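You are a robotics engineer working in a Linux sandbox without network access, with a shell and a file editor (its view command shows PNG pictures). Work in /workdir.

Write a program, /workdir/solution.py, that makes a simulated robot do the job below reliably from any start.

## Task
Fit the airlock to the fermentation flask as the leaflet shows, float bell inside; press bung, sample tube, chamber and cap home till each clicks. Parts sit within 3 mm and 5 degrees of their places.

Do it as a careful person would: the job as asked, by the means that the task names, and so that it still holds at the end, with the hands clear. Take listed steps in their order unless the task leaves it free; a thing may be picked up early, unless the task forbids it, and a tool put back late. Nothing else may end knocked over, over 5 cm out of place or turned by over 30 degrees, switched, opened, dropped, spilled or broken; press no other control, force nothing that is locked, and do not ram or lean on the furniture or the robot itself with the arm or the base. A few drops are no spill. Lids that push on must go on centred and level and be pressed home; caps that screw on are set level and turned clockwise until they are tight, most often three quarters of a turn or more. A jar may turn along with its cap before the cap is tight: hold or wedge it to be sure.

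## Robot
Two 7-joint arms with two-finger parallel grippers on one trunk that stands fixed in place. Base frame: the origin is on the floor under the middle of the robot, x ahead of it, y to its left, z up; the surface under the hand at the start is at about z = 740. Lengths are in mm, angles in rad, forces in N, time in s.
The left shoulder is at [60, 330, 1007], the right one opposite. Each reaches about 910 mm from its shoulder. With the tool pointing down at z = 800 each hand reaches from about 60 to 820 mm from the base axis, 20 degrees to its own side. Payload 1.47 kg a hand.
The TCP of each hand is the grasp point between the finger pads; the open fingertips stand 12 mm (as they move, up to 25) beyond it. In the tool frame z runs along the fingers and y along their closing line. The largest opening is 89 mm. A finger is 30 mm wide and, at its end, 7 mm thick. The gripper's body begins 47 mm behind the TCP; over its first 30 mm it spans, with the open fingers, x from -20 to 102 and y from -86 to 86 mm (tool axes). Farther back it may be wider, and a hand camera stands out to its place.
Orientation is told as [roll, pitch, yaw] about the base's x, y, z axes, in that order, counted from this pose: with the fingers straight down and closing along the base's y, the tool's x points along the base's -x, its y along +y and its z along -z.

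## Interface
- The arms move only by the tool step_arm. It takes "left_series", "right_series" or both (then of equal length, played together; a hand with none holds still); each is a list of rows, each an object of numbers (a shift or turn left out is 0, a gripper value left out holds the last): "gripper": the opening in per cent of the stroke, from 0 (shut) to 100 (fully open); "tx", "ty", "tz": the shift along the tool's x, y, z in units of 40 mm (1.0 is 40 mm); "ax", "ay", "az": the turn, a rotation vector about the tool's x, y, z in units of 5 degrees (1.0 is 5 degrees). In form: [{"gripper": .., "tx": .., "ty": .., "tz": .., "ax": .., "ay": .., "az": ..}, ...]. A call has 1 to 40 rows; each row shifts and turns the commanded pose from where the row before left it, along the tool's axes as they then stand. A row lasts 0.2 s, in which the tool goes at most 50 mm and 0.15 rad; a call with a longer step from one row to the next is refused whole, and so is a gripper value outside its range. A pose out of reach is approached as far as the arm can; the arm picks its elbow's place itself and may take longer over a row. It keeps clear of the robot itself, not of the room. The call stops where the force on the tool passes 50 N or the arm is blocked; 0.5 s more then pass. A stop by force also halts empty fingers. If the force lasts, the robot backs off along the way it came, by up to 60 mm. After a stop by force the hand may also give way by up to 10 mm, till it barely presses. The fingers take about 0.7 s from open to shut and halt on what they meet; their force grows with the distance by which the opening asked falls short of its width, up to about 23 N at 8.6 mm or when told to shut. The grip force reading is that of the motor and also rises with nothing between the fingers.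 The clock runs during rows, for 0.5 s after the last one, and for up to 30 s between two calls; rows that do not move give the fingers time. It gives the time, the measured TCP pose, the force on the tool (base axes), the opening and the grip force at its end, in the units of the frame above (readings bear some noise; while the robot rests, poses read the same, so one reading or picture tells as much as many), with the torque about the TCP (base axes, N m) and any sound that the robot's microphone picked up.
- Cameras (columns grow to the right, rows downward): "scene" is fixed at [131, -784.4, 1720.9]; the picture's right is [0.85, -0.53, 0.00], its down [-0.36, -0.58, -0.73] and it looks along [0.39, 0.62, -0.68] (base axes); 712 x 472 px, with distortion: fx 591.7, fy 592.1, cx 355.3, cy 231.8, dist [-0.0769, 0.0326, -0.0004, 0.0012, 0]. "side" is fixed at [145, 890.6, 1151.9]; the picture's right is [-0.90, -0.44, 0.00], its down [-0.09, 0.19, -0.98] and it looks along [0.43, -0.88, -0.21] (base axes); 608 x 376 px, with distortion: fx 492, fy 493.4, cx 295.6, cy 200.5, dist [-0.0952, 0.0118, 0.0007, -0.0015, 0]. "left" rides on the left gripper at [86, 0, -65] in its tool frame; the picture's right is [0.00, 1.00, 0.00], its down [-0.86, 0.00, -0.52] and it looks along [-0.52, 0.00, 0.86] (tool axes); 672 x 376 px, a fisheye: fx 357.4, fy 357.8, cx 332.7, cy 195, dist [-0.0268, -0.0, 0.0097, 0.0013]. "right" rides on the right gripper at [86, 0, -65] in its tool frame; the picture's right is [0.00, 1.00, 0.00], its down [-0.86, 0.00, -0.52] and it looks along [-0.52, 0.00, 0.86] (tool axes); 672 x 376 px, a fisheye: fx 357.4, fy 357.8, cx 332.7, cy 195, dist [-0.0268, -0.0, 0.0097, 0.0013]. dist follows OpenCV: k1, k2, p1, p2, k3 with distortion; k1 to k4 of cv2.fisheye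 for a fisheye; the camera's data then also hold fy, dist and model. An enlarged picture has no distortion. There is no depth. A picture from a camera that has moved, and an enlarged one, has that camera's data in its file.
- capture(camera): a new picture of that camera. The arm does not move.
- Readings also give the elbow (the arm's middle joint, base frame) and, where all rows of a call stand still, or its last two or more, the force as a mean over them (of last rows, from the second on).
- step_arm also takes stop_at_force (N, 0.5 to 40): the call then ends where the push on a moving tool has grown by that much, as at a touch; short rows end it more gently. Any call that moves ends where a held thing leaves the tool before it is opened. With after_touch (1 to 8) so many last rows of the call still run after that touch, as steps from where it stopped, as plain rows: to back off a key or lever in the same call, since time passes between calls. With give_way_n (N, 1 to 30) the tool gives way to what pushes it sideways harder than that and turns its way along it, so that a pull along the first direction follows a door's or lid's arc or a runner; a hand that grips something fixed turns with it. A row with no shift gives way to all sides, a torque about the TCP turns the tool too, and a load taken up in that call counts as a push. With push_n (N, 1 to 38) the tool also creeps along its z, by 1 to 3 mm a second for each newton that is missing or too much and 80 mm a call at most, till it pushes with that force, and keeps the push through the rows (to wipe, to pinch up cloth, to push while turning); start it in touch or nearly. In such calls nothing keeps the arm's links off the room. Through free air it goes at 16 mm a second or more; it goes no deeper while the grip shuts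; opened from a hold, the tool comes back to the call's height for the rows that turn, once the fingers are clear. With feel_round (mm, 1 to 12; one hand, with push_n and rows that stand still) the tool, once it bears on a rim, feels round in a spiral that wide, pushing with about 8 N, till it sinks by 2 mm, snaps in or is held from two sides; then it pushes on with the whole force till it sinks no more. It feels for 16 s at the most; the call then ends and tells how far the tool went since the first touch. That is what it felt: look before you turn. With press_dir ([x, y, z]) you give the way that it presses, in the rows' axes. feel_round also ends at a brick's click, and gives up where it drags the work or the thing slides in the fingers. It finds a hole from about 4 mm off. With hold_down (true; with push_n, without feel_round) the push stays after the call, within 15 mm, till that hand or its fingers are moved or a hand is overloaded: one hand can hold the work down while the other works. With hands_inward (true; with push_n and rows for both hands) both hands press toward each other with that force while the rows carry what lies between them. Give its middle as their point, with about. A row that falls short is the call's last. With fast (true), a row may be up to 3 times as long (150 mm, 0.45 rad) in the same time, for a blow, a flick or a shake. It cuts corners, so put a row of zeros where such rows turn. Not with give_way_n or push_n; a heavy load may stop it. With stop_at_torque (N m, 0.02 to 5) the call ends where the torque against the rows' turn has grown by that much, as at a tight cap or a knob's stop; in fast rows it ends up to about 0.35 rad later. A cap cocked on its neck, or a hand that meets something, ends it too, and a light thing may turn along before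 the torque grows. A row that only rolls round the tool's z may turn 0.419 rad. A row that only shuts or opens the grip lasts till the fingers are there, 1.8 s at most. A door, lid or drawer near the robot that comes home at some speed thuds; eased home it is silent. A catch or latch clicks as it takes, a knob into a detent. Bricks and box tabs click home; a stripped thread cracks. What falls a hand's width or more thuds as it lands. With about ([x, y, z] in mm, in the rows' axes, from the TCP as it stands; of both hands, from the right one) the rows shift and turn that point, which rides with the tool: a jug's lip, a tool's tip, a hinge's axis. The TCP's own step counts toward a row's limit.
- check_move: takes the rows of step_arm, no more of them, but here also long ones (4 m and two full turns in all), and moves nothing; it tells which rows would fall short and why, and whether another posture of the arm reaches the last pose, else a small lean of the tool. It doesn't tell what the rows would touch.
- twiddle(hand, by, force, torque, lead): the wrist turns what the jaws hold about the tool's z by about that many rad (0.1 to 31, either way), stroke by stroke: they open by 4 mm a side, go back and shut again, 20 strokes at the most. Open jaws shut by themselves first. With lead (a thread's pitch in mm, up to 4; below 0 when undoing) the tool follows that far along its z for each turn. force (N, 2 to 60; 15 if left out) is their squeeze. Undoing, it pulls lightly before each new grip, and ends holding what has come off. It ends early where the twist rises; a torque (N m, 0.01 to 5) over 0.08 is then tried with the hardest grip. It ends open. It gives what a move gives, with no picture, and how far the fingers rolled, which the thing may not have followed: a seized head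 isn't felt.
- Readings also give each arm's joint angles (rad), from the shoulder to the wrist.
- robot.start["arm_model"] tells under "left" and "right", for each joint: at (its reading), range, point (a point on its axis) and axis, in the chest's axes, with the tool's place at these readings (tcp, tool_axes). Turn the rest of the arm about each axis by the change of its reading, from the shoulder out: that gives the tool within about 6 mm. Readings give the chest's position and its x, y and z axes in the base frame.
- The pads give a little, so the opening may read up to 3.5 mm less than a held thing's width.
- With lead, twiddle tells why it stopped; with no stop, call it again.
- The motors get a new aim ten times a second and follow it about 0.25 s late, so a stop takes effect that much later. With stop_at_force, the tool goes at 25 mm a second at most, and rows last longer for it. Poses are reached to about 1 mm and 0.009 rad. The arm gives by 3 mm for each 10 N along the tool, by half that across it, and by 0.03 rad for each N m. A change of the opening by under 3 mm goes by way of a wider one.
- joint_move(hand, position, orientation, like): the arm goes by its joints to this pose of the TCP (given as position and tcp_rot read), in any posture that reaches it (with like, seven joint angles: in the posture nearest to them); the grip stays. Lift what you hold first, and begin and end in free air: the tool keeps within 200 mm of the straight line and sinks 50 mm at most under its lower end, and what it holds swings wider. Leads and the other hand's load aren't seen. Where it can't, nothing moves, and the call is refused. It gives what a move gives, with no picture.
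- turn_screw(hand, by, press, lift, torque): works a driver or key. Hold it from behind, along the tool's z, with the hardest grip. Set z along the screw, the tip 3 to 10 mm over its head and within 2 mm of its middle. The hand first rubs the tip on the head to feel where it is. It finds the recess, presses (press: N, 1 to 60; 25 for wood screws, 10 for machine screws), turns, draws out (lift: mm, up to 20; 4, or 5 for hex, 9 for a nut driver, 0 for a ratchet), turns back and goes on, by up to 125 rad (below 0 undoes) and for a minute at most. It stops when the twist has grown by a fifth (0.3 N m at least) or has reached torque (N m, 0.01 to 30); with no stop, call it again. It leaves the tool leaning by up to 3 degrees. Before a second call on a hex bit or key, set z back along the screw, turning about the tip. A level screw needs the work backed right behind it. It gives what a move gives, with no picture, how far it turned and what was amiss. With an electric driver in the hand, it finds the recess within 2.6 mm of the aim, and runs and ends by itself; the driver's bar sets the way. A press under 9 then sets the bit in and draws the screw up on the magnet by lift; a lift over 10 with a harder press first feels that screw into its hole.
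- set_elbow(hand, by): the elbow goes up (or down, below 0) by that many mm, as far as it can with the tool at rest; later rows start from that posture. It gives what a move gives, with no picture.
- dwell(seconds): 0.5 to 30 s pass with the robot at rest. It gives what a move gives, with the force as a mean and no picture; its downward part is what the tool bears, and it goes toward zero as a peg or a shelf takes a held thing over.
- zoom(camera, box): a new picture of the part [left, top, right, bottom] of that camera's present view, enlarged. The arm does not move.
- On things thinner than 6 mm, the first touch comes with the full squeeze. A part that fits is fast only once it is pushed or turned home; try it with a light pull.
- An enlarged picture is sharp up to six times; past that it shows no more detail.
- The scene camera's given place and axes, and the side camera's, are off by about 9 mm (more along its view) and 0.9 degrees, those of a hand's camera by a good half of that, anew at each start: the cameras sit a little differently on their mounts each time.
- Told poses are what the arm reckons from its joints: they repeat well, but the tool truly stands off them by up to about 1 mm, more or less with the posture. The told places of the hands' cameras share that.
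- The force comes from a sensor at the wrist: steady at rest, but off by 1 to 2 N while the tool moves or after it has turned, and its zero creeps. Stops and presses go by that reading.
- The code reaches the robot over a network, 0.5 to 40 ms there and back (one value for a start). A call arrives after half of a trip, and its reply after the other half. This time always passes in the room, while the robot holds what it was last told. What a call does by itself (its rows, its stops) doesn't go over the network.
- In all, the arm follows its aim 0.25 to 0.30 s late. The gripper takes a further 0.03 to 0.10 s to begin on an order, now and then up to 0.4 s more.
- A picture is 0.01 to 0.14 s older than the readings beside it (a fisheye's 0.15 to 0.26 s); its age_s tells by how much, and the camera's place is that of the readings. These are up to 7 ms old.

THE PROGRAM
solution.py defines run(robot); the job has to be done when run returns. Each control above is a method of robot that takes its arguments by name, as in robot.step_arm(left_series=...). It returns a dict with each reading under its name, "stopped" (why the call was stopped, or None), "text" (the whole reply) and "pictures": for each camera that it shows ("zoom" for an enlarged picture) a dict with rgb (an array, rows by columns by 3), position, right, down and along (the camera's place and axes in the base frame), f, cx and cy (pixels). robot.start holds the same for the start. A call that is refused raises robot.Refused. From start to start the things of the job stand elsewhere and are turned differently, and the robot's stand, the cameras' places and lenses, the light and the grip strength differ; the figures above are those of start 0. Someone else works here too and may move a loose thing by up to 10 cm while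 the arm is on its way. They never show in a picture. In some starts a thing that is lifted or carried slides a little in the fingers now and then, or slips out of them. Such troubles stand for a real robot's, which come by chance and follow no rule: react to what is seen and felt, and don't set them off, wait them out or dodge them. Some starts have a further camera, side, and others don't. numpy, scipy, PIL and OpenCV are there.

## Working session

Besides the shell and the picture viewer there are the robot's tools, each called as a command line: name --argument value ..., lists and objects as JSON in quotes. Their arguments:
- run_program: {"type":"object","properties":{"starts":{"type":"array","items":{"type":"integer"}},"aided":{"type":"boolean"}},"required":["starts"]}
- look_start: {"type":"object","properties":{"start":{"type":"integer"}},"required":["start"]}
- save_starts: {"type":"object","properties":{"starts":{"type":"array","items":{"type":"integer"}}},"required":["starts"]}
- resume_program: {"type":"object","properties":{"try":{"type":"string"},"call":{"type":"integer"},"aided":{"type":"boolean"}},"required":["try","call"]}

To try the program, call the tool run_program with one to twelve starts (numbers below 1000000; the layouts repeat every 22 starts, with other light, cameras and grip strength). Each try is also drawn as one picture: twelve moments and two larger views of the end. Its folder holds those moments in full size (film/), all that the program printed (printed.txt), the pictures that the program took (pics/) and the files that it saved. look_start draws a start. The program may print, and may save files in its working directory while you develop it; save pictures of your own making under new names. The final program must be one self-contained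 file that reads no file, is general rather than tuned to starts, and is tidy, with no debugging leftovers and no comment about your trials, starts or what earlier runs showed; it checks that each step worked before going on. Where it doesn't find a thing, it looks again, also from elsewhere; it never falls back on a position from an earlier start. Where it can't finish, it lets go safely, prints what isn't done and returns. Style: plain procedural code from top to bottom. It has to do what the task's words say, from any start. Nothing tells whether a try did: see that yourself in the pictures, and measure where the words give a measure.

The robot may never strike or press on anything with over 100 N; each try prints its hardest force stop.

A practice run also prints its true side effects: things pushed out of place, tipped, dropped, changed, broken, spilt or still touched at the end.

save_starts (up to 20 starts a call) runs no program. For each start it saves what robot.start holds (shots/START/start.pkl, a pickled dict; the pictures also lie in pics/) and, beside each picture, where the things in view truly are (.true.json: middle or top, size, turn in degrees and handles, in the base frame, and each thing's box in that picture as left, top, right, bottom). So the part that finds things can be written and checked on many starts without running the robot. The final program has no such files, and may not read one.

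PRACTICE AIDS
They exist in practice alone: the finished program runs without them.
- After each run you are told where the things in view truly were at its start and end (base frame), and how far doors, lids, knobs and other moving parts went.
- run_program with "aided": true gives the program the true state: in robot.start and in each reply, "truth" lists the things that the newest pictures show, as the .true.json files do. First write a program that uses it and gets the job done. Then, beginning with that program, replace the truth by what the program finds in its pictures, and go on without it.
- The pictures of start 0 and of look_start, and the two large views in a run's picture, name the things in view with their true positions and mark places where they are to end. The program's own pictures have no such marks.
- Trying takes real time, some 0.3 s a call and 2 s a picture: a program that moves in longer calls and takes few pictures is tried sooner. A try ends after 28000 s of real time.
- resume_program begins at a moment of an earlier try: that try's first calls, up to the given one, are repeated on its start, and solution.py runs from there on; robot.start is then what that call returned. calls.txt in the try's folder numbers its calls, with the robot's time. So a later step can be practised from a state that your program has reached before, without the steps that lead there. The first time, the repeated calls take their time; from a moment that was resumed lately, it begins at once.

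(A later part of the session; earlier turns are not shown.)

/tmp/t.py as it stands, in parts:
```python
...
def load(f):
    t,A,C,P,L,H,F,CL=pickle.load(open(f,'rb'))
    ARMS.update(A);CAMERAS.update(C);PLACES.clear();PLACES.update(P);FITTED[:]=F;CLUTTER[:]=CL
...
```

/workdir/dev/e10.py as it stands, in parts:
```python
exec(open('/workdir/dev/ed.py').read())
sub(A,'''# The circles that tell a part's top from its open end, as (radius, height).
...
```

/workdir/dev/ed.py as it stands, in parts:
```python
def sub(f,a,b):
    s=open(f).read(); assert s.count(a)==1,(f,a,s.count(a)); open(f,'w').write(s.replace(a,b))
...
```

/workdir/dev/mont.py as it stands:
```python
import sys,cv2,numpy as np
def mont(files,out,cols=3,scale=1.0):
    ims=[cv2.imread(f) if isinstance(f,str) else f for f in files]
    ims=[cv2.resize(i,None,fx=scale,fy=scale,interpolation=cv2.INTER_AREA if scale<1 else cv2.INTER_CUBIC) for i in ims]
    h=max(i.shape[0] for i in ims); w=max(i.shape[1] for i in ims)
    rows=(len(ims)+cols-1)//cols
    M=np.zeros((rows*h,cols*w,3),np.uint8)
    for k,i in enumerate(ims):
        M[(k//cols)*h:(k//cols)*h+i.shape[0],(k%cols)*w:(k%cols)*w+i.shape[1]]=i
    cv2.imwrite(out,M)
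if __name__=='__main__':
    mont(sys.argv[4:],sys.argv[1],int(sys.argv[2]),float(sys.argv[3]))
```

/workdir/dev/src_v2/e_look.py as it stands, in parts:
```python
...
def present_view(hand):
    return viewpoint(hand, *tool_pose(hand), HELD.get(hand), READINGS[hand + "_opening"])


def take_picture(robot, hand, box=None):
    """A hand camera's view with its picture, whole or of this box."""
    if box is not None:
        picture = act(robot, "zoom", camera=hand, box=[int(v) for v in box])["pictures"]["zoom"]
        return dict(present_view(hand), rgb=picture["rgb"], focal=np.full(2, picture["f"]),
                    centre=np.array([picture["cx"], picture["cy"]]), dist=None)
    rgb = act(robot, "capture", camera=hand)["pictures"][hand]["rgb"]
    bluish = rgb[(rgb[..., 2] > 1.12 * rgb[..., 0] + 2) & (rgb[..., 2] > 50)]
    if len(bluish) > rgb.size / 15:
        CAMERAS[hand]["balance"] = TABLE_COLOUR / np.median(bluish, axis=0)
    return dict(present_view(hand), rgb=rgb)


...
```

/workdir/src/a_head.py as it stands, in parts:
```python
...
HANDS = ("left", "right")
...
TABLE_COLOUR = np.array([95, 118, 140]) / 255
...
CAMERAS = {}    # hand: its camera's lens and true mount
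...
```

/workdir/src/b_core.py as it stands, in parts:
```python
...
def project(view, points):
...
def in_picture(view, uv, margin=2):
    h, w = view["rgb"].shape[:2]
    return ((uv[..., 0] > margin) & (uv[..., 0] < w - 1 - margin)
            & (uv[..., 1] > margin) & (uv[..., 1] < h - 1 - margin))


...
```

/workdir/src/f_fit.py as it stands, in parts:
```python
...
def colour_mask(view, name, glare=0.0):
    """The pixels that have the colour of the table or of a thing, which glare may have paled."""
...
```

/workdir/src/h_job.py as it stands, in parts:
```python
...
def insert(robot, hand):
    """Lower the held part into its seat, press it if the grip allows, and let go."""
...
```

View /workdir/dev/m.png

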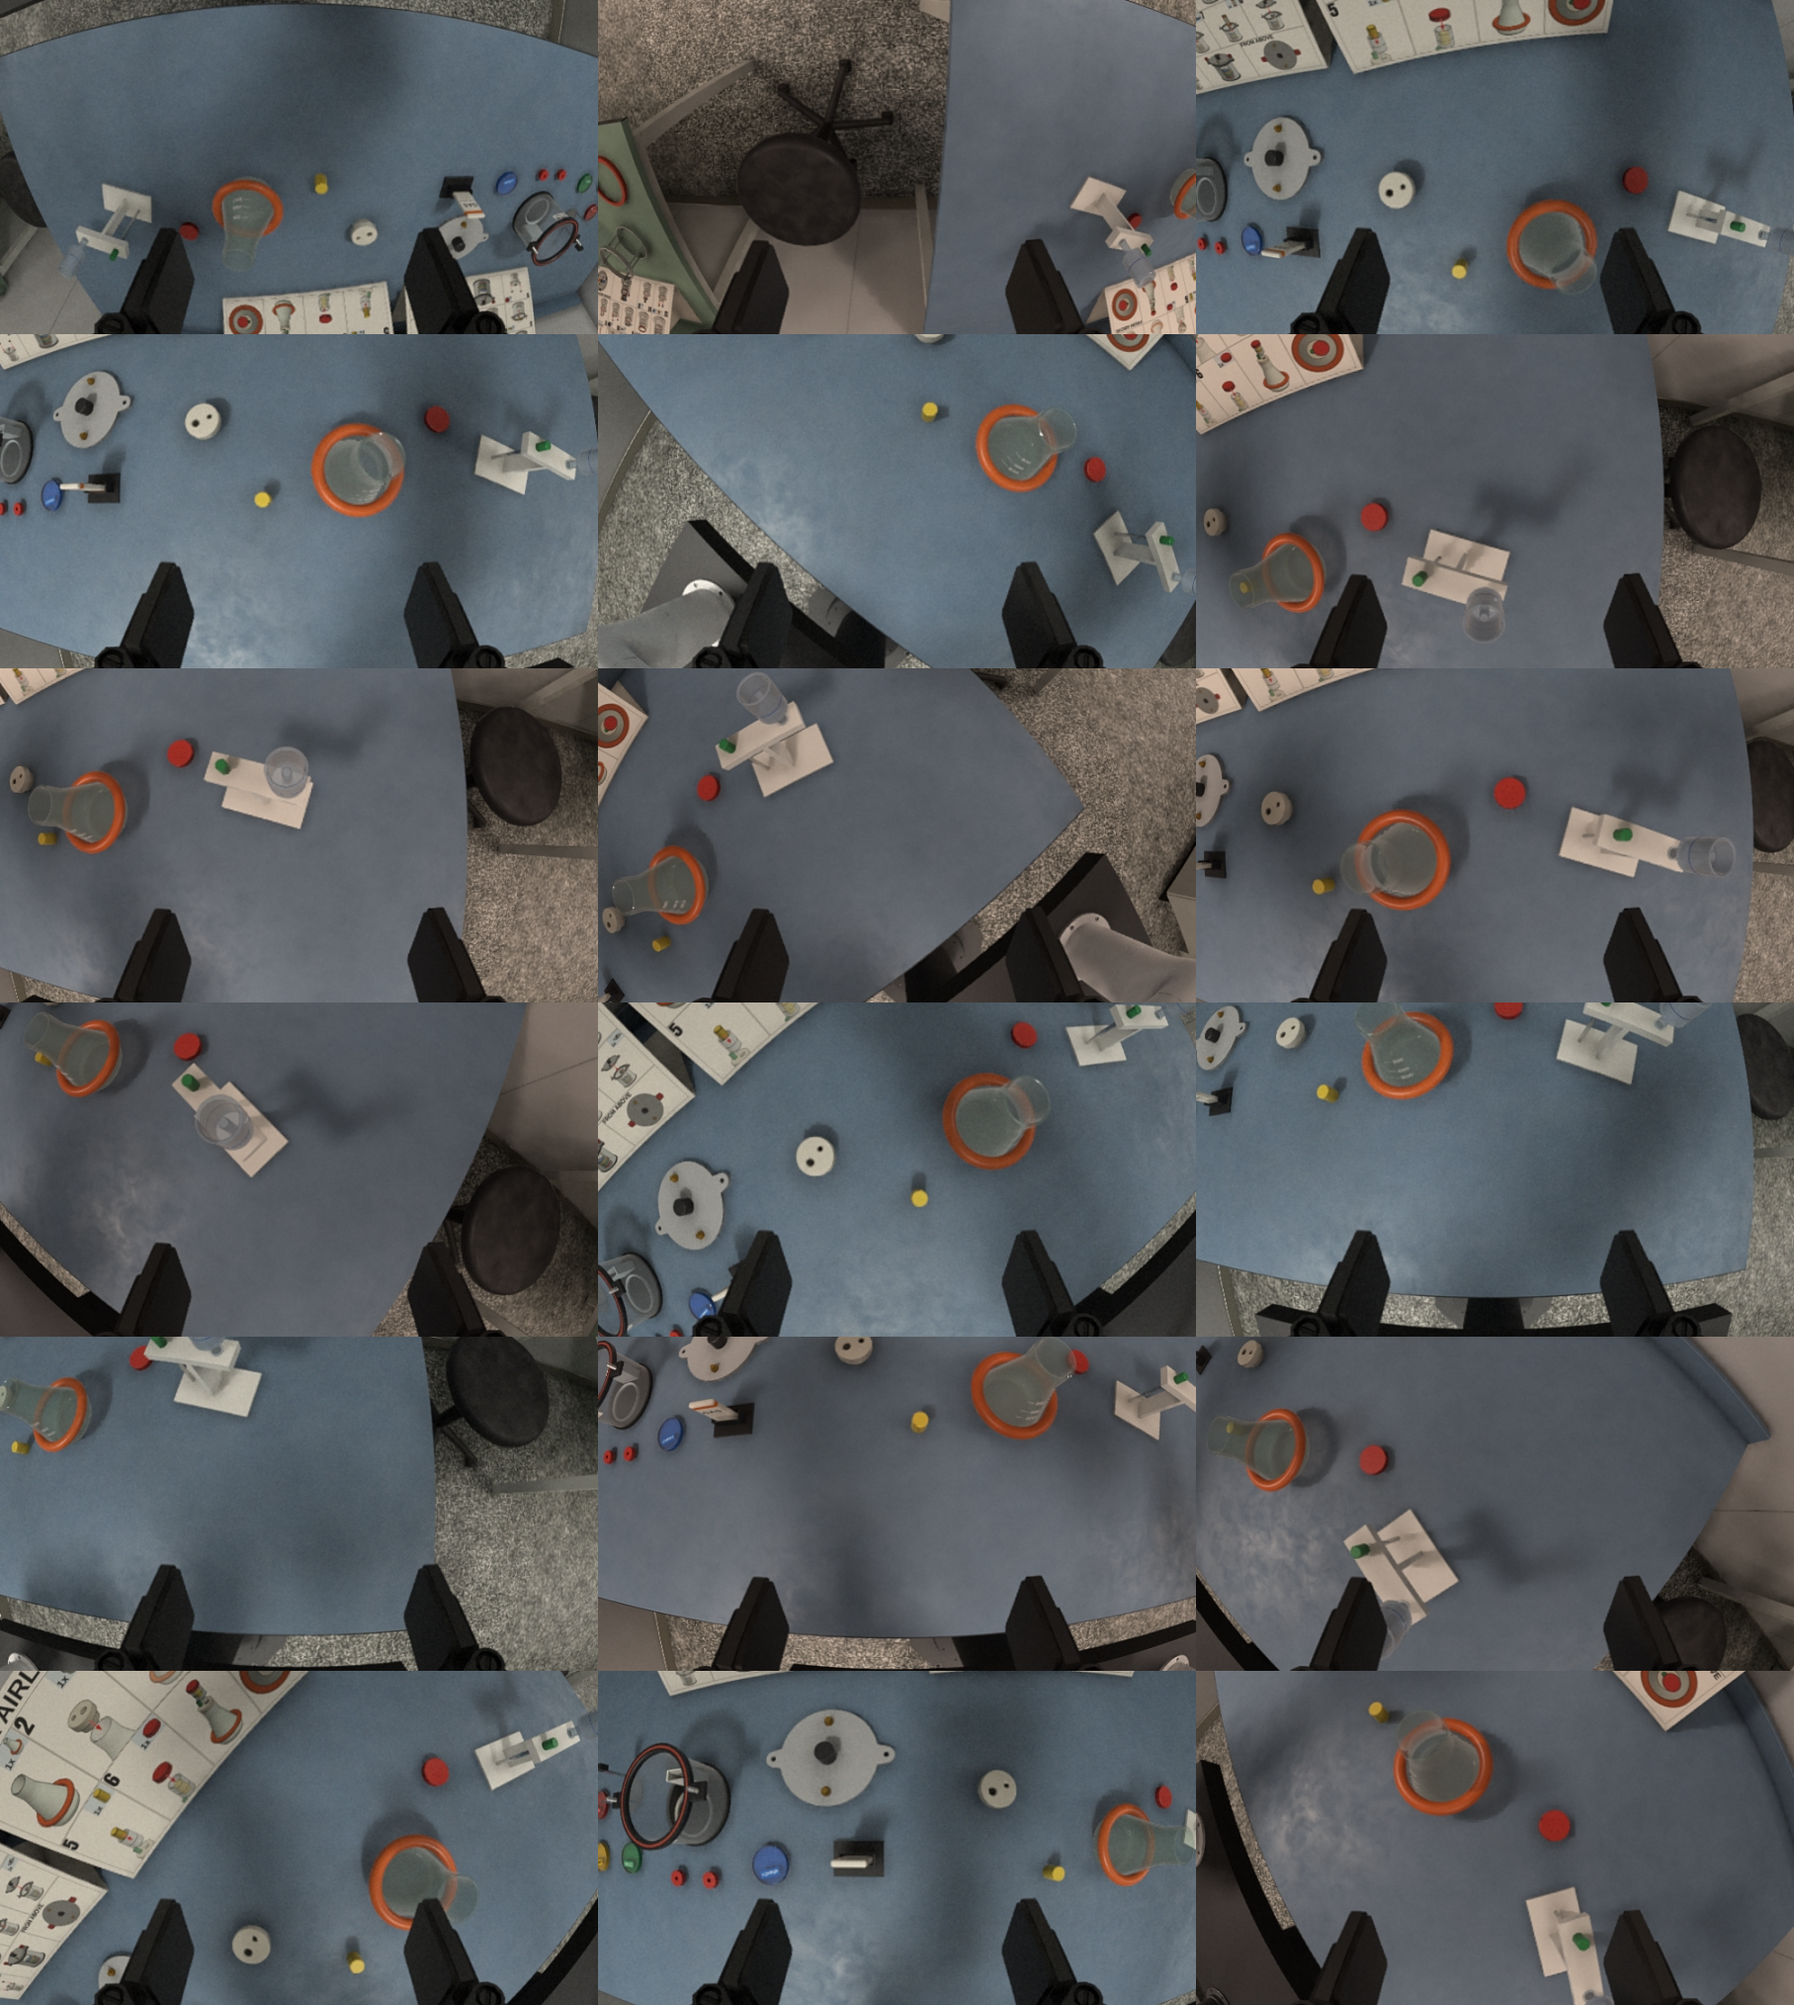

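```bash
cd /workdir && cat > dev/t1.py <<'EOF'
import sys,json,cv2,numpy as np,glob
sys.path.insert(0,'/workdir/dev')
exec(''.join(open(f).read() for f in sorted(glob.glob('/workdir/src/[a-z]_*.py'))))
from mont import mont
ims=[]
for f in ['024_right','026_right','031_right','038_left']:
    rgb=cv2.imread(f'runs/032_start118/pics/{f}.png')[:,:,::-1]
    bluish = rgb[(rgb[..., 2] > 1.12 * rgb[..., 0] + 2) & (rgb[..., 2] > 50)]
    print(f,len(bluish),rgb.size/15,np.median(bluish,axis=0),np.median(rgb.reshape(-1,3),axis=0))
    bal=TABLE_COLOUR/np.median(bluish,axis=0) if len(bluish)>rgb.size/15 else 1/255
    v=dict(rgb=rgb,balance=bal)
    ims+= [np.uint8(np.clip(rgb*bal*255,0,255))[:,:,::-1].copy()]+[cv2.cvtColor(np.uint8(colour_mask(v,n))*255,cv2.COLOR_GRAY2BGR) for n in ('table','stand')]
mont(ims,'dev/m.png',3,0.8)
EOF
python3 dev/t1.py
```

```text
024_right 30289 50534.4 [83. 89. 96.] [85. 89. 94.]
026_right 21761 50534.4 [ 91.  97. 104.] [ 94.  98. 102.]
031_right 22331 50534.4 [85. 91. 99.] [87. 90. 95.]
038_left 169692 50534.4 [ 86. 100. 110.] [ 87.  99. 107.]
```

View /workdir/dev/m.png

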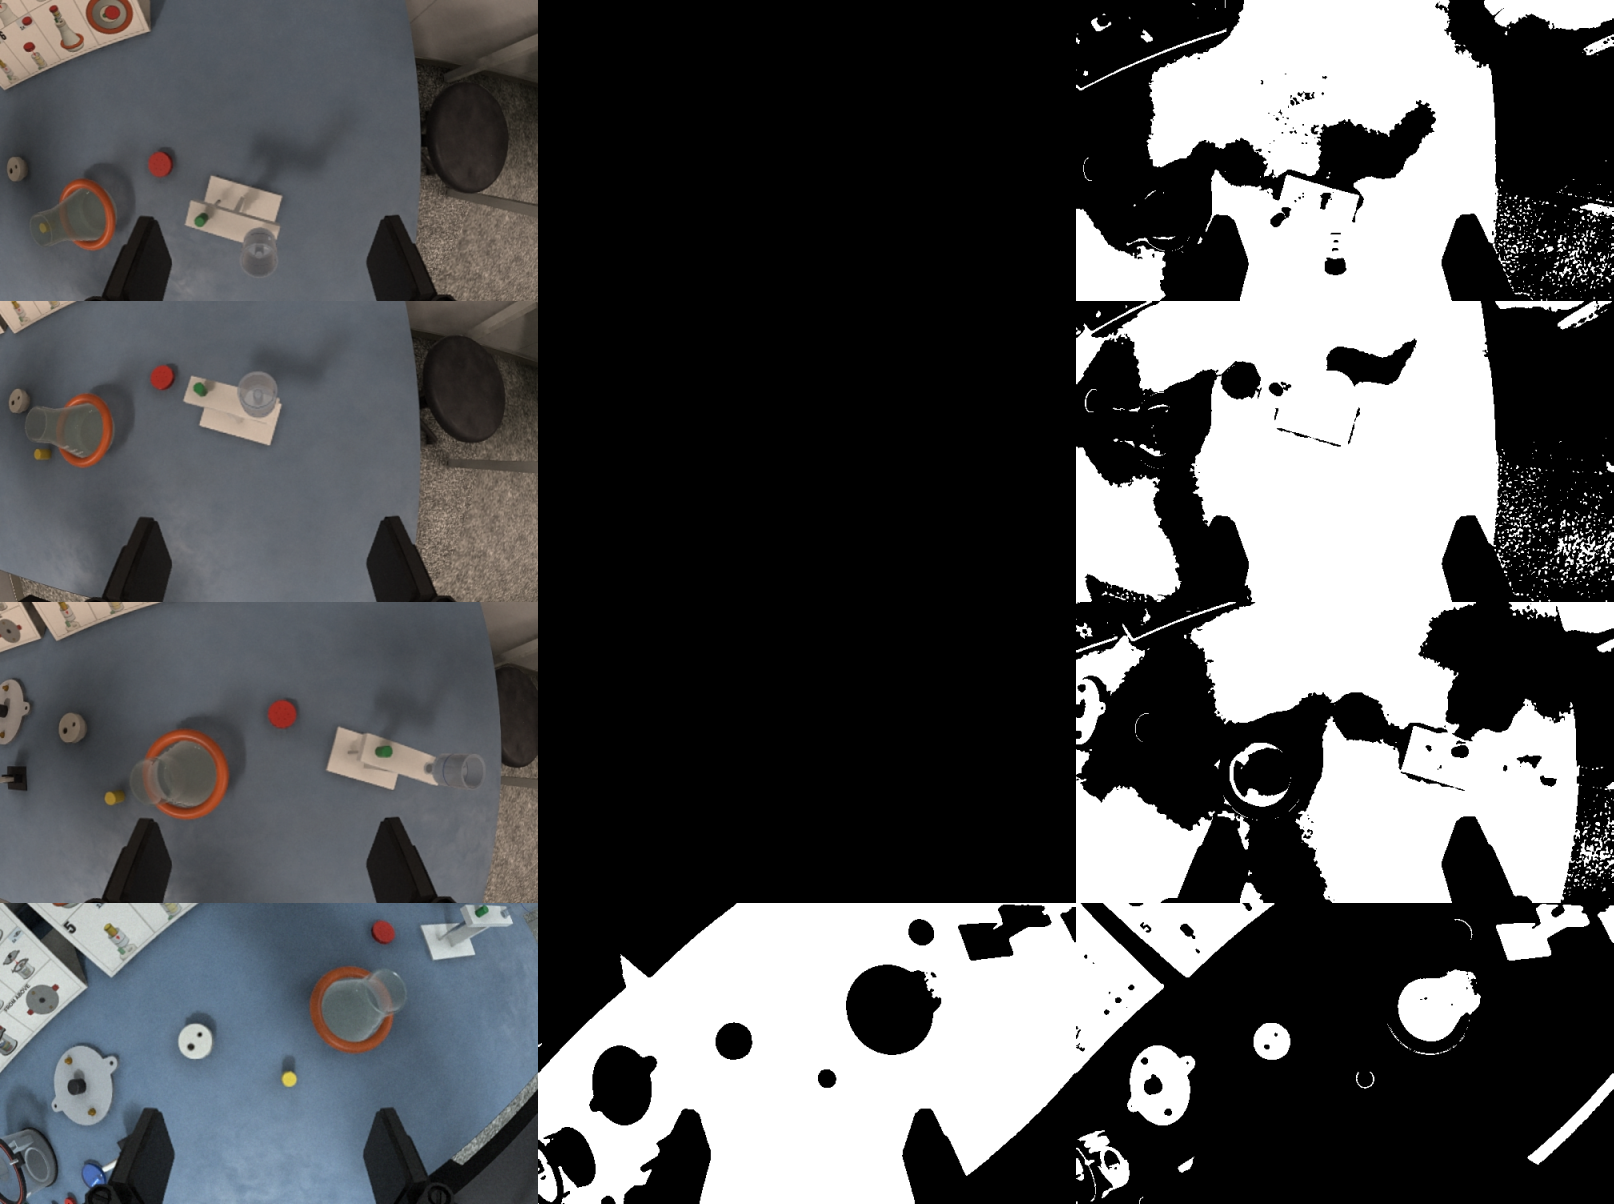

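```bash
cd /workdir && df -h . | tail -1; ls shots | tr '\n' ' '; du -sh shots runs; ls shots/0 shots/0/pics; python3 -c "
import json;d=json.load(open('shots/0/pics/000_left.true.json'));print(d if not isinstance(d,list) else d[:2])" | cut -c1-900
```

```text
/dev/vda        252G  9.2G   72G  12% /
0 1 10 11 12 13 14 15 16 17 18 19 2 20 21 22 23 24 25 26 27 28 29 3 30 31 32 33 34 35 36 37 38 39 4 5 6 7 8 9 181M	shots
7.2G	runs
shots/0:
pics
start.pkl

shots/0/pics:
000_left.json
000_left.png
000_left.true.json
000_right.json
000_right.png
000_right.true.json
000_scene.json
000_scene.png
000_scene.true.json
000_side.json
000_side.png
000_side.true.json
{'time_s': 0.0, 'things': [{'name': 'fermentation flask', 'centre': [541.0, -215.0, 822.0], 'size': [129.0, 129.0, 165.0], 'yaw': 152.0, 'tilt': 0, 'foot_top_z': [740.0, 905.0], 'box': [-68, 165, -9, 248]}, {'name': 'float bell', 'centre': [642.0, 46.0, 757.0], 'size': [21.0, 21.0, 35.0], 'yaw': 11.0, 'tilt': 0, 'foot_top_z': [740.0, 775.0], 'box': [52, 228, 71, 251]}, {'name': 'silicone bung', 'centre': [671.0, 136.0, 756.0], 'size': [52.0, 52.0, 32.0], 'yaw': 34.0, 'tilt': 0, 'foot_top_z': [740.0, 772.0], 'box': [85, 239, 118, 274]}, {'name': 'sample tube', 'centre': [709.0, -167.0, 825.0], 'size': [12.0, 12.0, 144.0], 'yaw': -100.0, 'tilt': 0, 'foot_top_z': [753.0, 897.0], 'box': [-31, 248, 23, 316]}, {'name': 'airlock chamber', 'centre': [696.0, -236.0, 909.0], 'size': [35.0, 35.0, 104.0], 'yaw': -100.0, 'tilt': 0, 'foot_top_z': [857.0, 961.0], 'box': [-64, 273, -26, 330]}, {'name': 
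```

save_starts --starts '[200,201,202,203,204,205,206,207,208,209,210,211,212,213,214,215,216,217,218,219]'

```text
shots/200: start.pkl, pics/000_scene.true.json, pics/000_right.true.json, pics/000_left.true.json, pics/000_side.true.json
shots/201: start.pkl, pics/000_scene.true.json, pics/000_right.true.json, pics/000_left.true.json, pics/000_side.true.json
shots/202: start.pkl, pics/000_scene.true.json, pics/000_right.true.json, pics/000_left.true.json, pics/000_side.true.json
shots/203: start.pkl, pics/000_scene.true.json, pics/000_right.true.json, pics/000_left.true.json, pics/000_side.true.json
shots/204: start.pkl, pics/000_scene.true.json, pics/000_right.true.json, pics/000_left.true.json, pics/000_side.true.json
shots/205: start.pkl, pics/000_scene.true.json, pics/000_right.true.json, pics/000_left.true.json, pics/000_side.true.json
shots/206: start.pkl, pics/000_scene.true.json, pics/000_right.true.json, pics/000_left.true.json, pics/000_side.true.json
shots/207: start.pkl, pics/000_scene.true.json, pics/000_right.true.json, pics/000_left.true.json, pics/000_side.true.json
shots/208: start.pkl, pics/000_scene.true.json, pics/000_right.true.json, pics/000_left.true.json, pics/000_side.true.json
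shots/209: start.pkl, pics/000_scene.true.json, pics/000_right.true.json, pics/000_left.true.json, pics/000_side.true.json
shots/210: start.pkl, pics/000_scene.true.json, pics/000_right.true.json, pics/000_left.true.json, pics/000_side.true.json
shots/211: start.pkl, pics/000_scene.true.json, pics/000_right.true.json, pics/000_left.true.json, pics/000_side.true.json
shots/212: start.pkl, pics/000_scene.true.json, pics/000_right.true.json, pics/000_left.true.json, pics/000_side.true.json
shots/213: start.pkl, pics/000_scene.true.json, pics/000_right.true.json, pics/000_left.true.json, pics/000_side.true.json
shots/214: start.pkl, pics/000_scene.true.json, pics/000_right.true.json, pics/000_left.true.json, pics/000_side.true.json
shots/215: start.pkl, pics/000_scene.true.json, pics/000_right.true.json, pics/000_left.true.json, pics/000_side.true.json
shots/216: start.pkl, pics/000_scene.true.json, pics/000_right.true.json, pics/000_left.true.json, pics/000_side.true.json
shots/217: start.pkl, pics/000_scene.true.json, pics/000_right.true.json, pics/000_left.true.json, pics/000_side.true.json
shots/218: start.pkl, pics/000_scene.true.json, pics/000_right.true.json, pics/000_left.true.json, pics/000_side.true.json
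shots/219: start.pkl, pics/000_scene.true.json, pics/000_right.true.json, pics/000_left.true.json, pics/000_side.true.json
```

save_starts --starts '[220,221,222,223,224,225,226,227,228,229,230,231,232,233,234,235,236,237,238,239]'

```text
shots/220: start.pkl, pics/000_scene.true.json, pics/000_right.true.json, pics/000_left.true.json, pics/000_side.true.json
shots/221: start.pkl, pics/000_scene.true.json, pics/000_right.true.json, pics/000_left.true.json, pics/000_side.true.json
shots/222: start.pkl, pics/000_scene.true.json, pics/000_right.true.json, pics/000_left.true.json, pics/000_side.true.json
shots/223: start.pkl, pics/000_scene.true.json, pics/000_right.true.json, pics/000_left.true.json, pics/000_side.true.json
shots/224: start.pkl, pics/000_scene.true.json, pics/000_right.true.json, pics/000_left.true.json, pics/000_side.true.json
shots/225: start.pkl, pics/000_scene.true.json, pics/000_right.true.json, pics/000_left.true.json, pics/000_side.true.json
shots/226: start.pkl, pics/000_scene.true.json, pics/000_right.true.json, pics/000_left.true.json, pics/000_side.true.json
shots/227: start.pkl, pics/000_scene.true.json, pics/000_right.true.json, pics/000_left.true.json, pics/000_side.true.json
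shots/228: start.pkl, pics/000_scene.true.json, pics/000_right.true.json, pics/000_left.true.json, pics/000_side.true.json
shots/229: start.pkl, pics/000_scene.true.json, pics/000_right.true.json, pics/000_left.true.json, pics/000_side.true.json
shots/230: start.pkl, pics/000_scene.true.json, pics/000_right.true.json, pics/000_left.true.json, pics/000_side.true.json
shots/231: start.pkl, pics/000_scene.true.json, pics/000_right.true.json, pics/000_left.true.json, pics/000_side.true.json
shots/232: start.pkl, pics/000_scene.true.json, pics/000_right.true.json, pics/000_left.true.json, pics/000_side.true.json
shots/233: start.pkl, pics/000_scene.true.json, pics/000_right.true.json, pics/000_left.true.json, pics/000_side.true.json
shots/234: start.pkl, pics/000_scene.true.json, pics/000_right.true.json, pics/000_left.true.json, pics/000_side.true.json
shots/235: start.pkl, pics/000_scene.true.json, pics/000_right.true.json, pics/000_left.true.json, pics/000_side.true.json
shots/236: start.pkl, pics/000_scene.true.json, pics/000_right.true.json, pics/000_left.true.json, pics/000_side.true.json
shots/237: start.pkl, pics/000_scene.true.json, pics/000_right.true.json, pics/000_left.true.json, pics/000_side.true.json
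shots/238: start.pkl, pics/000_scene.true.json, pics/000_right.true.json, pics/000_left.true.json, pics/000_side.true.json
shots/239: start.pkl, pics/000_scene.true.json, pics/000_right.true.json, pics/000_left.true.json, pics/000_side.true.json
```

save_starts --starts '[240,241,242,243,244,245,246,247,248,249,250,251,252,253,254,255,256,257,258,259]'

```text
shots/240: start.pkl, pics/000_scene.true.json, pics/000_right.true.json, pics/000_left.true.json, pics/000_side.true.json
shots/241: start.pkl, pics/000_scene.true.json, pics/000_right.true.json, pics/000_left.true.json, pics/000_side.true.json
shots/242: start.pkl, pics/000_scene.true.json, pics/000_right.true.json, pics/000_left.true.json, pics/000_side.true.json
shots/243: start.pkl, pics/000_scene.true.json, pics/000_right.true.json, pics/000_left.true.json, pics/000_side.true.json
shots/244: start.pkl, pics/000_scene.true.json, pics/000_right.true.json, pics/000_left.true.json, pics/000_side.true.json
shots/245: start.pkl, pics/000_scene.true.json, pics/000_right.true.json, pics/000_left.true.json, pics/000_side.true.json
shots/246: start.pkl, pics/000_scene.true.json, pics/000_right.true.json, pics/000_left.true.json, pics/000_side.true.json
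shots/247: start.pkl, pics/000_scene.true.json, pics/000_right.true.json, pics/000_left.true.json, pics/000_side.true.json
shots/248: start.pkl, pics/000_scene.true.json, pics/000_right.true.json, pics/000_left.true.json, pics/000_side.true.json
shots/249: start.pkl, pics/000_scene.true.json, pics/000_right.true.json, pics/000_left.true.json, pics/000_side.true.json
shots/250: start.pkl, pics/000_scene.true.json, pics/000_right.true.json, pics/000_left.true.json, pics/000_side.true.json
shots/251: start.pkl, pics/000_scene.true.json, pics/000_right.true.json, pics/000_left.true.json, pics/000_side.true.json
shots/252: start.pkl, pics/000_scene.true.json, pics/000_right.true.json, pics/000_left.true.json, pics/000_side.true.json
shots/253: start.pkl, pics/000_scene.true.json, pics/000_right.true.json, pics/000_left.true.json, pics/000_side.true.json
shots/254: start.pkl, pics/000_scene.true.json, pics/000_right.true.json, pics/000_left.true.json, pics/000_side.true.json
shots/255: start.pkl, pics/000_scene.true.json, pics/000_right.true.json, pics/000_left.true.json, pics/000_side.true.json
shots/256: start.pkl, pics/000_scene.true.json, pics/000_right.true.json, pics/000_left.true.json, pics/000_side.true.json
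shots/257: start.pkl, pics/000_scene.true.json, pics/000_right.true.json, pics/000_left.true.json, pics/000_side.true.json
shots/258: start.pkl, pics/000_scene.true.json, pics/000_right.true.json, pics/000_left.true.json, pics/000_side.true.json
shots/259: start.pkl, pics/000_scene.true.json, pics/000_right.true.json, pics/000_left.true.json, pics/000_side.true.json
```

save_starts --starts '[260,261,262,263,264,265,266,267,268,269,270,271,272,273,274,275,276,277,278,279]'

```text
shots/260: start.pkl, pics/000_scene.true.json, pics/000_right.true.json, pics/000_left.true.json, pics/000_side.true.json
shots/261: start.pkl, pics/000_scene.true.json, pics/000_right.true.json, pics/000_left.true.json, pics/000_side.true.json
shots/262: start.pkl, pics/000_scene.true.json, pics/000_right.true.json, pics/000_left.true.json, pics/000_side.true.json
shots/263: start.pkl, pics/000_scene.true.json, pics/000_right.true.json, pics/000_left.true.json, pics/000_side.true.json
shots/264: start.pkl, pics/000_scene.true.json, pics/000_right.true.json, pics/000_left.true.json, pics/000_side.true.json
shots/265: start.pkl, pics/000_scene.true.json, pics/000_right.true.json, pics/000_left.true.json, pics/000_side.true.json
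shots/266: start.pkl, pics/000_scene.true.json, pics/000_right.true.json, pics/000_left.true.json, pics/000_side.true.json
shots/267: start.pkl, pics/000_scene.true.json, pics/000_right.true.json, pics/000_left.true.json, pics/000_side.true.json
shots/268: start.pkl, pics/000_scene.true.json, pics/000_right.true.json, pics/000_left.true.json, pics/000_side.true.json
shots/269: start.pkl, pics/000_scene.true.json, pics/000_right.true.json, pics/000_left.true.json, pics/000_side.true.json
shots/270: start.pkl, pics/000_scene.true.json, pics/000_right.true.json, pics/000_left.true.json, pics/000_side.true.json
shots/271: start.pkl, pics/000_scene.true.json, pics/000_right.true.json, pics/000_left.true.json, pics/000_side.true.json
shots/272: start.pkl, pics/000_scene.true.json, pics/000_right.true.json, pics/000_left.true.json, pics/000_side.true.json
shots/273: start.pkl, pics/000_scene.true.json, pics/000_right.true.json, pics/000_left.true.json, pics/000_side.true.json
shots/274: start.pkl, pics/000_scene.true.json, pics/000_right.true.json, pics/000_left.true.json, pics/000_side.true.json
shots/275: start.pkl, pics/000_scene.true.json, pics/000_right.true.json, pics/000_left.true.json, pics/000_side.true.json
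shots/276: start.pkl, pics/000_scene.true.json, pics/000_right.true.json, pics/000_left.true.json, pics/000_side.true.json
shots/277: start.pkl, pics/000_scene.true.json, pics/000_right.true.json, pics/000_left.true.json, pics/000_side.true.json
shots/278: start.pkl, pics/000_scene.true.json, pics/000_right.true.json, pics/000_left.true.json, pics/000_side.true.json
shots/279: start.pkl, pics/000_scene.true.json, pics/000_right.true.json, pics/000_left.true.json, pics/000_side.true.json
```

save_starts --starts '[280,281,282,283,284,285,286,287,288,289,290,291,292,293,294,295,296,297,298,118]'

```text
shots/280: start.pkl, pics/000_scene.true.json, pics/000_right.true.json, pics/000_left.true.json, pics/000_side.true.json
shots/281: start.pkl, pics/000_scene.true.json, pics/000_right.true.json, pics/000_left.true.json, pics/000_side.true.json
shots/282: start.pkl, pics/000_scene.true.json, pics/000_right.true.json, pics/000_left.true.json, pics/000_side.true.json
shots/283: start.pkl, pics/000_scene.true.json, pics/000_right.true.json, pics/000_left.true.json, pics/000_side.true.json
shots/284: start.pkl, pics/000_scene.true.json, pics/000_right.true.json, pics/000_left.true.json, pics/000_side.true.json
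shots/285: start.pkl, pics/000_scene.true.json, pics/000_right.true.json, pics/000_left.true.json, pics/000_side.true.json
shots/286: start.pkl, pics/000_scene.true.json, pics/000_right.true.json, pics/000_left.true.json, pics/000_side.true.json
shots/287: start.pkl, pics/000_scene.true.json, pics/000_right.true.json, pics/000_left.true.json, pics/000_side.true.json
shots/288: start.pkl, pics/000_scene.true.json, pics/000_right.true.json, pics/000_left.true.json, pics/000_side.true.json
shots/289: start.pkl, pics/000_scene.true.json, pics/000_right.true.json, pics/000_left.true.json, pics/000_side.true.json
shots/290: start.pkl, pics/000_scene.true.json, pics/000_right.true.json, pics/000_left.true.json, pics/000_side.true.json
shots/291: start.pkl, pics/000_scene.true.json, pics/000_right.true.json, pics/000_left.true.json, pics/000_side.true.json
shots/292: start.pkl, pics/000_scene.true.json, pics/000_right.true.json, pics/000_left.true.json, pics/000_side.true.json
shots/293: start.pkl, pics/000_scene.true.json, pics/000_right.true.json, pics/000_left.true.json, pics/000_side.true.json
shots/294: start.pkl, pics/000_scene.true.json, pics/000_right.true.json, pics/000_left.true.json, pics/000_side.true.json
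shots/295: start.pkl, pics/000_scene.true.json, pics/000_right.true.json, pics/000_left.true.json, pics/000_side.true.json
shots/296: start.pkl, pics/000_scene.true.json, pics/000_right.true.json, pics/000_left.true.json, pics/000_side.true.json
shots/297: start.pkl, pics/000_scene.true.json, pics/000_right.true.json, pics/000_left.true.json, pics/000_side.true.json
shots/298: start.pkl, pics/000_scene.true.json, pics/000_right.true.json, pics/000_left.true.json, pics/000_side.true.json
shots/118: start.pkl, pics/000_scene.true.json, pics/000_right.true.json, pics/000_left.true.json, pics/000_side.true.json
```

```bash
cd /workdir && cat > dev/t2.py <<'EOF'
import sys,json,cv2,numpy as np,glob,pickle,os
sys.path.insert(0,'/workdir/dev')
exec(''.join(open(f).read() for f in sorted(glob.glob('/workdir/src/[a-z]_*.py'))))
rows=[]
for s in sorted(map(int,os.listdir('shots'))):
    st=pickle.load(open(f'shots/{s}/start.pkl','rb'))
    for h in HANDS:
        c=st['pictures'][h]; rgb=c['rgb']
        v=dict(rgb=rgb,eye=np.array(c['position']),axes=np.column_stack([c['right'],c['down'],c['along']]),focal=np.array([c['f'],c['fy']]),centre=np.array([c['cx'],c['cy']]),dist=np.array(c['dist']))
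        g=np.mgrid[300:760:10,-300:450:10,740:741].reshape(3,-1).T.astype(float)
        uv=project(v,g); uv=np.int32(uv[in_picture(v,uv,4)&(uv[:,1]<250)])
        if len(uv)<100: continue
        col=np.median(rgb[uv[:,1],uv[:,0]],axis=0)
        gr=rgb.astype(np.float32).mean(2); hp=gr-cv2.GaussianBlur(gr,(0,0),2)
        noise=np.median(np.abs(hp[uv[:,1],uv[:,0]]))*1.48
        # finger edge sharpness
        f=np.log(gr[260:340]+25); a=np.abs(cv2.Sobel(cv2.GaussianBlur(f,(0,0),.7),-1,1,0)); b=np.abs(cv2.Sobel(cv2.GaussianBlur(f,(0,0),3),-1,1,0))
        sharp=np.median((a.max(1)/b.max(1)))
        rows.append((s,h,*col,col[2]/col[0],col[1]/np.sqrt(col[0]*col[2]),col.mean(),noise,noise/col.mean()*100,sharp))
names='r g b b/r g/rb bright noise relnoise sharp'.split()
A=np.array([r[2:] for r in rows]); print(len(rows))
for k,n in enumerate(names):
    if k<3: continue
    o=np.argsort(A[:,k]); print(n,'pct',np.round(np.percentile(A[:,k],[0,5,50,95,100]),2),'low',[(rows[i][0],rows[i][1][0]) for i in o[:5]],'high',[(rows[i][0],rows[i][1][0]) for i in o[-5:]])
EOF
python3 dev/t2.py
```

```text
280
b/r pct [1.05 1.19 1.34 1.56 1.89] low [(24, 'r'), (213, 'r'), (118, 'r'), (226, 'r'), (4, 'r')] high [(28, 'r'), (265, 'l'), (208, 'r'), (22, 'r'), (250, 'r')]
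g/rb pct [0.91 0.99 1.01 1.04 1.07] low [(276, 'l'), (19, 'l'), (36, 'l'), (18, 'l'), (24, 'r')] high [(258, 'r'), (258, 'l'), (3, 'l'), (23, 'r'), (250, 'r')]
bright pct [ 63.67  75.33  91.33 114.05 141.  ] low [(240, 'l'), (33, 'r'), (258, 'r'), (29, 'r'), (236, 'r')] high [(275, 'r'), (4, 'r'), (234, 'l'), (265, 'r'), (235, 'r')]
noise pct [0.63 0.76 1.25 2.29 2.49] low [(257, 'l'), (20, 'l'), (15, 'l'), (14, 'r'), (259, 'l')] high [(261, 'l'), (223, 'r'), (263, 'r'), (290, 'l'), (3, 'l')]
relnoise pct [0.6  0.78 1.37 2.52 3.14] low [(15, 'l'), (292, 'l'), (291, 'l'), (227, 'l'), (257, 'l')] high [(33, 'r'), (3, 'l'), (280, 'l'), (9, 'r'), (290, 'l')]
sharp pct [2.32 2.41 2.83 3.18 3.41] low [(13, 'r'), (18, 'l'), (273, 'r'), (243, 'l'), (272, 'l')] high [(206, 'r'), (22, 'r'), (290, 'r'), (219, 'l'), (221, 'l')]
```

```bash
cd /workdir && cat dev/ed.py && cat > dev/e1.py <<'EOF'
exec(open('/workdir/dev/ed.py').read())
sub(E,'''    bluish = rgb[(rgb[..., 2] > 1.12 * rgb[..., 0] + 2) & (rgb[..., 2] > 50)]
    if len(bluish) > rgb.size / 15:
        CAMERAS[hand]["balance"] = TABLE_COLOUR / np.median(bluish, axis=0)
    return dict(present_view(hand), rgb=rgb)
''','''    CAMERAS[hand]["balance"] = colour_balance(rgb)
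    return dict(present_view(hand), rgb=rgb)
''')
sub(E,'''def take_picture(''','''def colour_balance(rgb):
    """The gains that give the table, the bluest large area in a picture, its true colour."""
    colours = cv2.blur(rgb, (5, 5)).reshape(-1, 3) + 1.0
    colours = colours[colours[:, 1] > 0.6 * np.median(colours[:, 1])]
    blueness = colours[:, 2] / colours[:, 0]
    return TABLE_COLOUR / np.median(colours[blueness > np.percentile(blueness, 85) / 1.2], axis=0)


def take_picture(''')
EOF
python3 dev/e1.py && cat > dev/t3.py <<'EOF'
import sys,json,cv2,numpy as np,glob,pickle,os
sys.path.insert(0,'/workdir/dev')
exec(''.join(open(f).read() for f in sorted(glob.glob('/workdir/src/[a-z]_*.py'))))
fs=[f for f in glob.glob('runs/03[12]*/pics/*_left.png')+glob.glob('runs/03[12]*/pics/*_right.png')+glob.glob('runs/02[34]*/pics/*_left.png')+glob.glob('runs/02[34]*/pics/*_right.png') if '/000_' not in f]
out=[]
for f in fs:
    rgb=cv2.imread(f)[:,:,::-1]
    bluish = rgb[(rgb[..., 2] > 1.12 * rgb[..., 0] + 2) & (rgb[..., 2] > 50)]
    b=colour_balance(rgb); t=colour_mask(dict(rgb=rgb,balance=b),'table').mean()
    if len(bluish)>rgb.size/15:
        o=TABLE_COLOUR/np.median(bluish,axis=0); r=b/o
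        out.append((f,r[1],r[2]/r[0],t,t-colour_mask(dict(rgb=rgb,balance=o),'table').mean()))
    else: print(f,'old failed; table share',round(t,2))
A=np.array([o[1:] for o in out]); print(len(A)); print(np.round(np.percentile(A,[0,1,50,99,100],axis=0),3))
for k in range(4): print(out[A[:,k].argmin()][0],out[A[:,k].argmax()][0])
EOF
python3 dev/t3.py
```

```text
def sub(f,a,b):
    s=open(f).read(); assert s.count(a)==1,(f,a,s.count(a)); open(f,'w').write(s.replace(a,b))
def between(f,a,b,new):
    s=open(f).read(); i=s.index(a); j=s.index(b,i) if b else len(s); open(f,'w').write(s[:i]+new+s[j:])
A,B,C,D,E,F,G,H=['/workdir/src/'+n+'.py' for n in 'a_head b_core c_shapes d_robot e_look f_fit g_plan h_job'.split()]
runs/032_start118/pics/058_right.png old failed; table share 0.72
runs/032_start118/pics/034_right.png old failed; table share 0.65
runs/032_start118/pics/029_right.png old failed; table share 0.58
runs/032_start118/pics/071_right.png old failed; table share 0.72
runs/032_start118/pics/024_right.png old failed; table share 0.62
runs/032_start118/pics/031_right.png old failed; table share 0.76
runs/032_start118/pics/026_right.png old failed; table share 0.66
runs/032_start118/pics/055_right.png old failed; table share 0.75
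365
[[ 0.943  0.935  0.507 -0.024]
 [ 0.974  0.979  0.517 -0.007]
 [ 0.989  1.003  0.678  0.   ]
 [ 1.     1.018  0.829  0.005]
 [ 1.011  1.02   0.845  0.007]]
runs/031_start19/pics/425_left.png runs/023_start3/pics/007_left.png
runs/023_start3/pics/020_left.png runs/032_start110/pics/025_right.png
runs/032_start122/pics/033_right.png runs/031_start17/pics/303_left.png
runs/023_start3/pics/020_left.png runs/032_start110/pics/025_right.png
```

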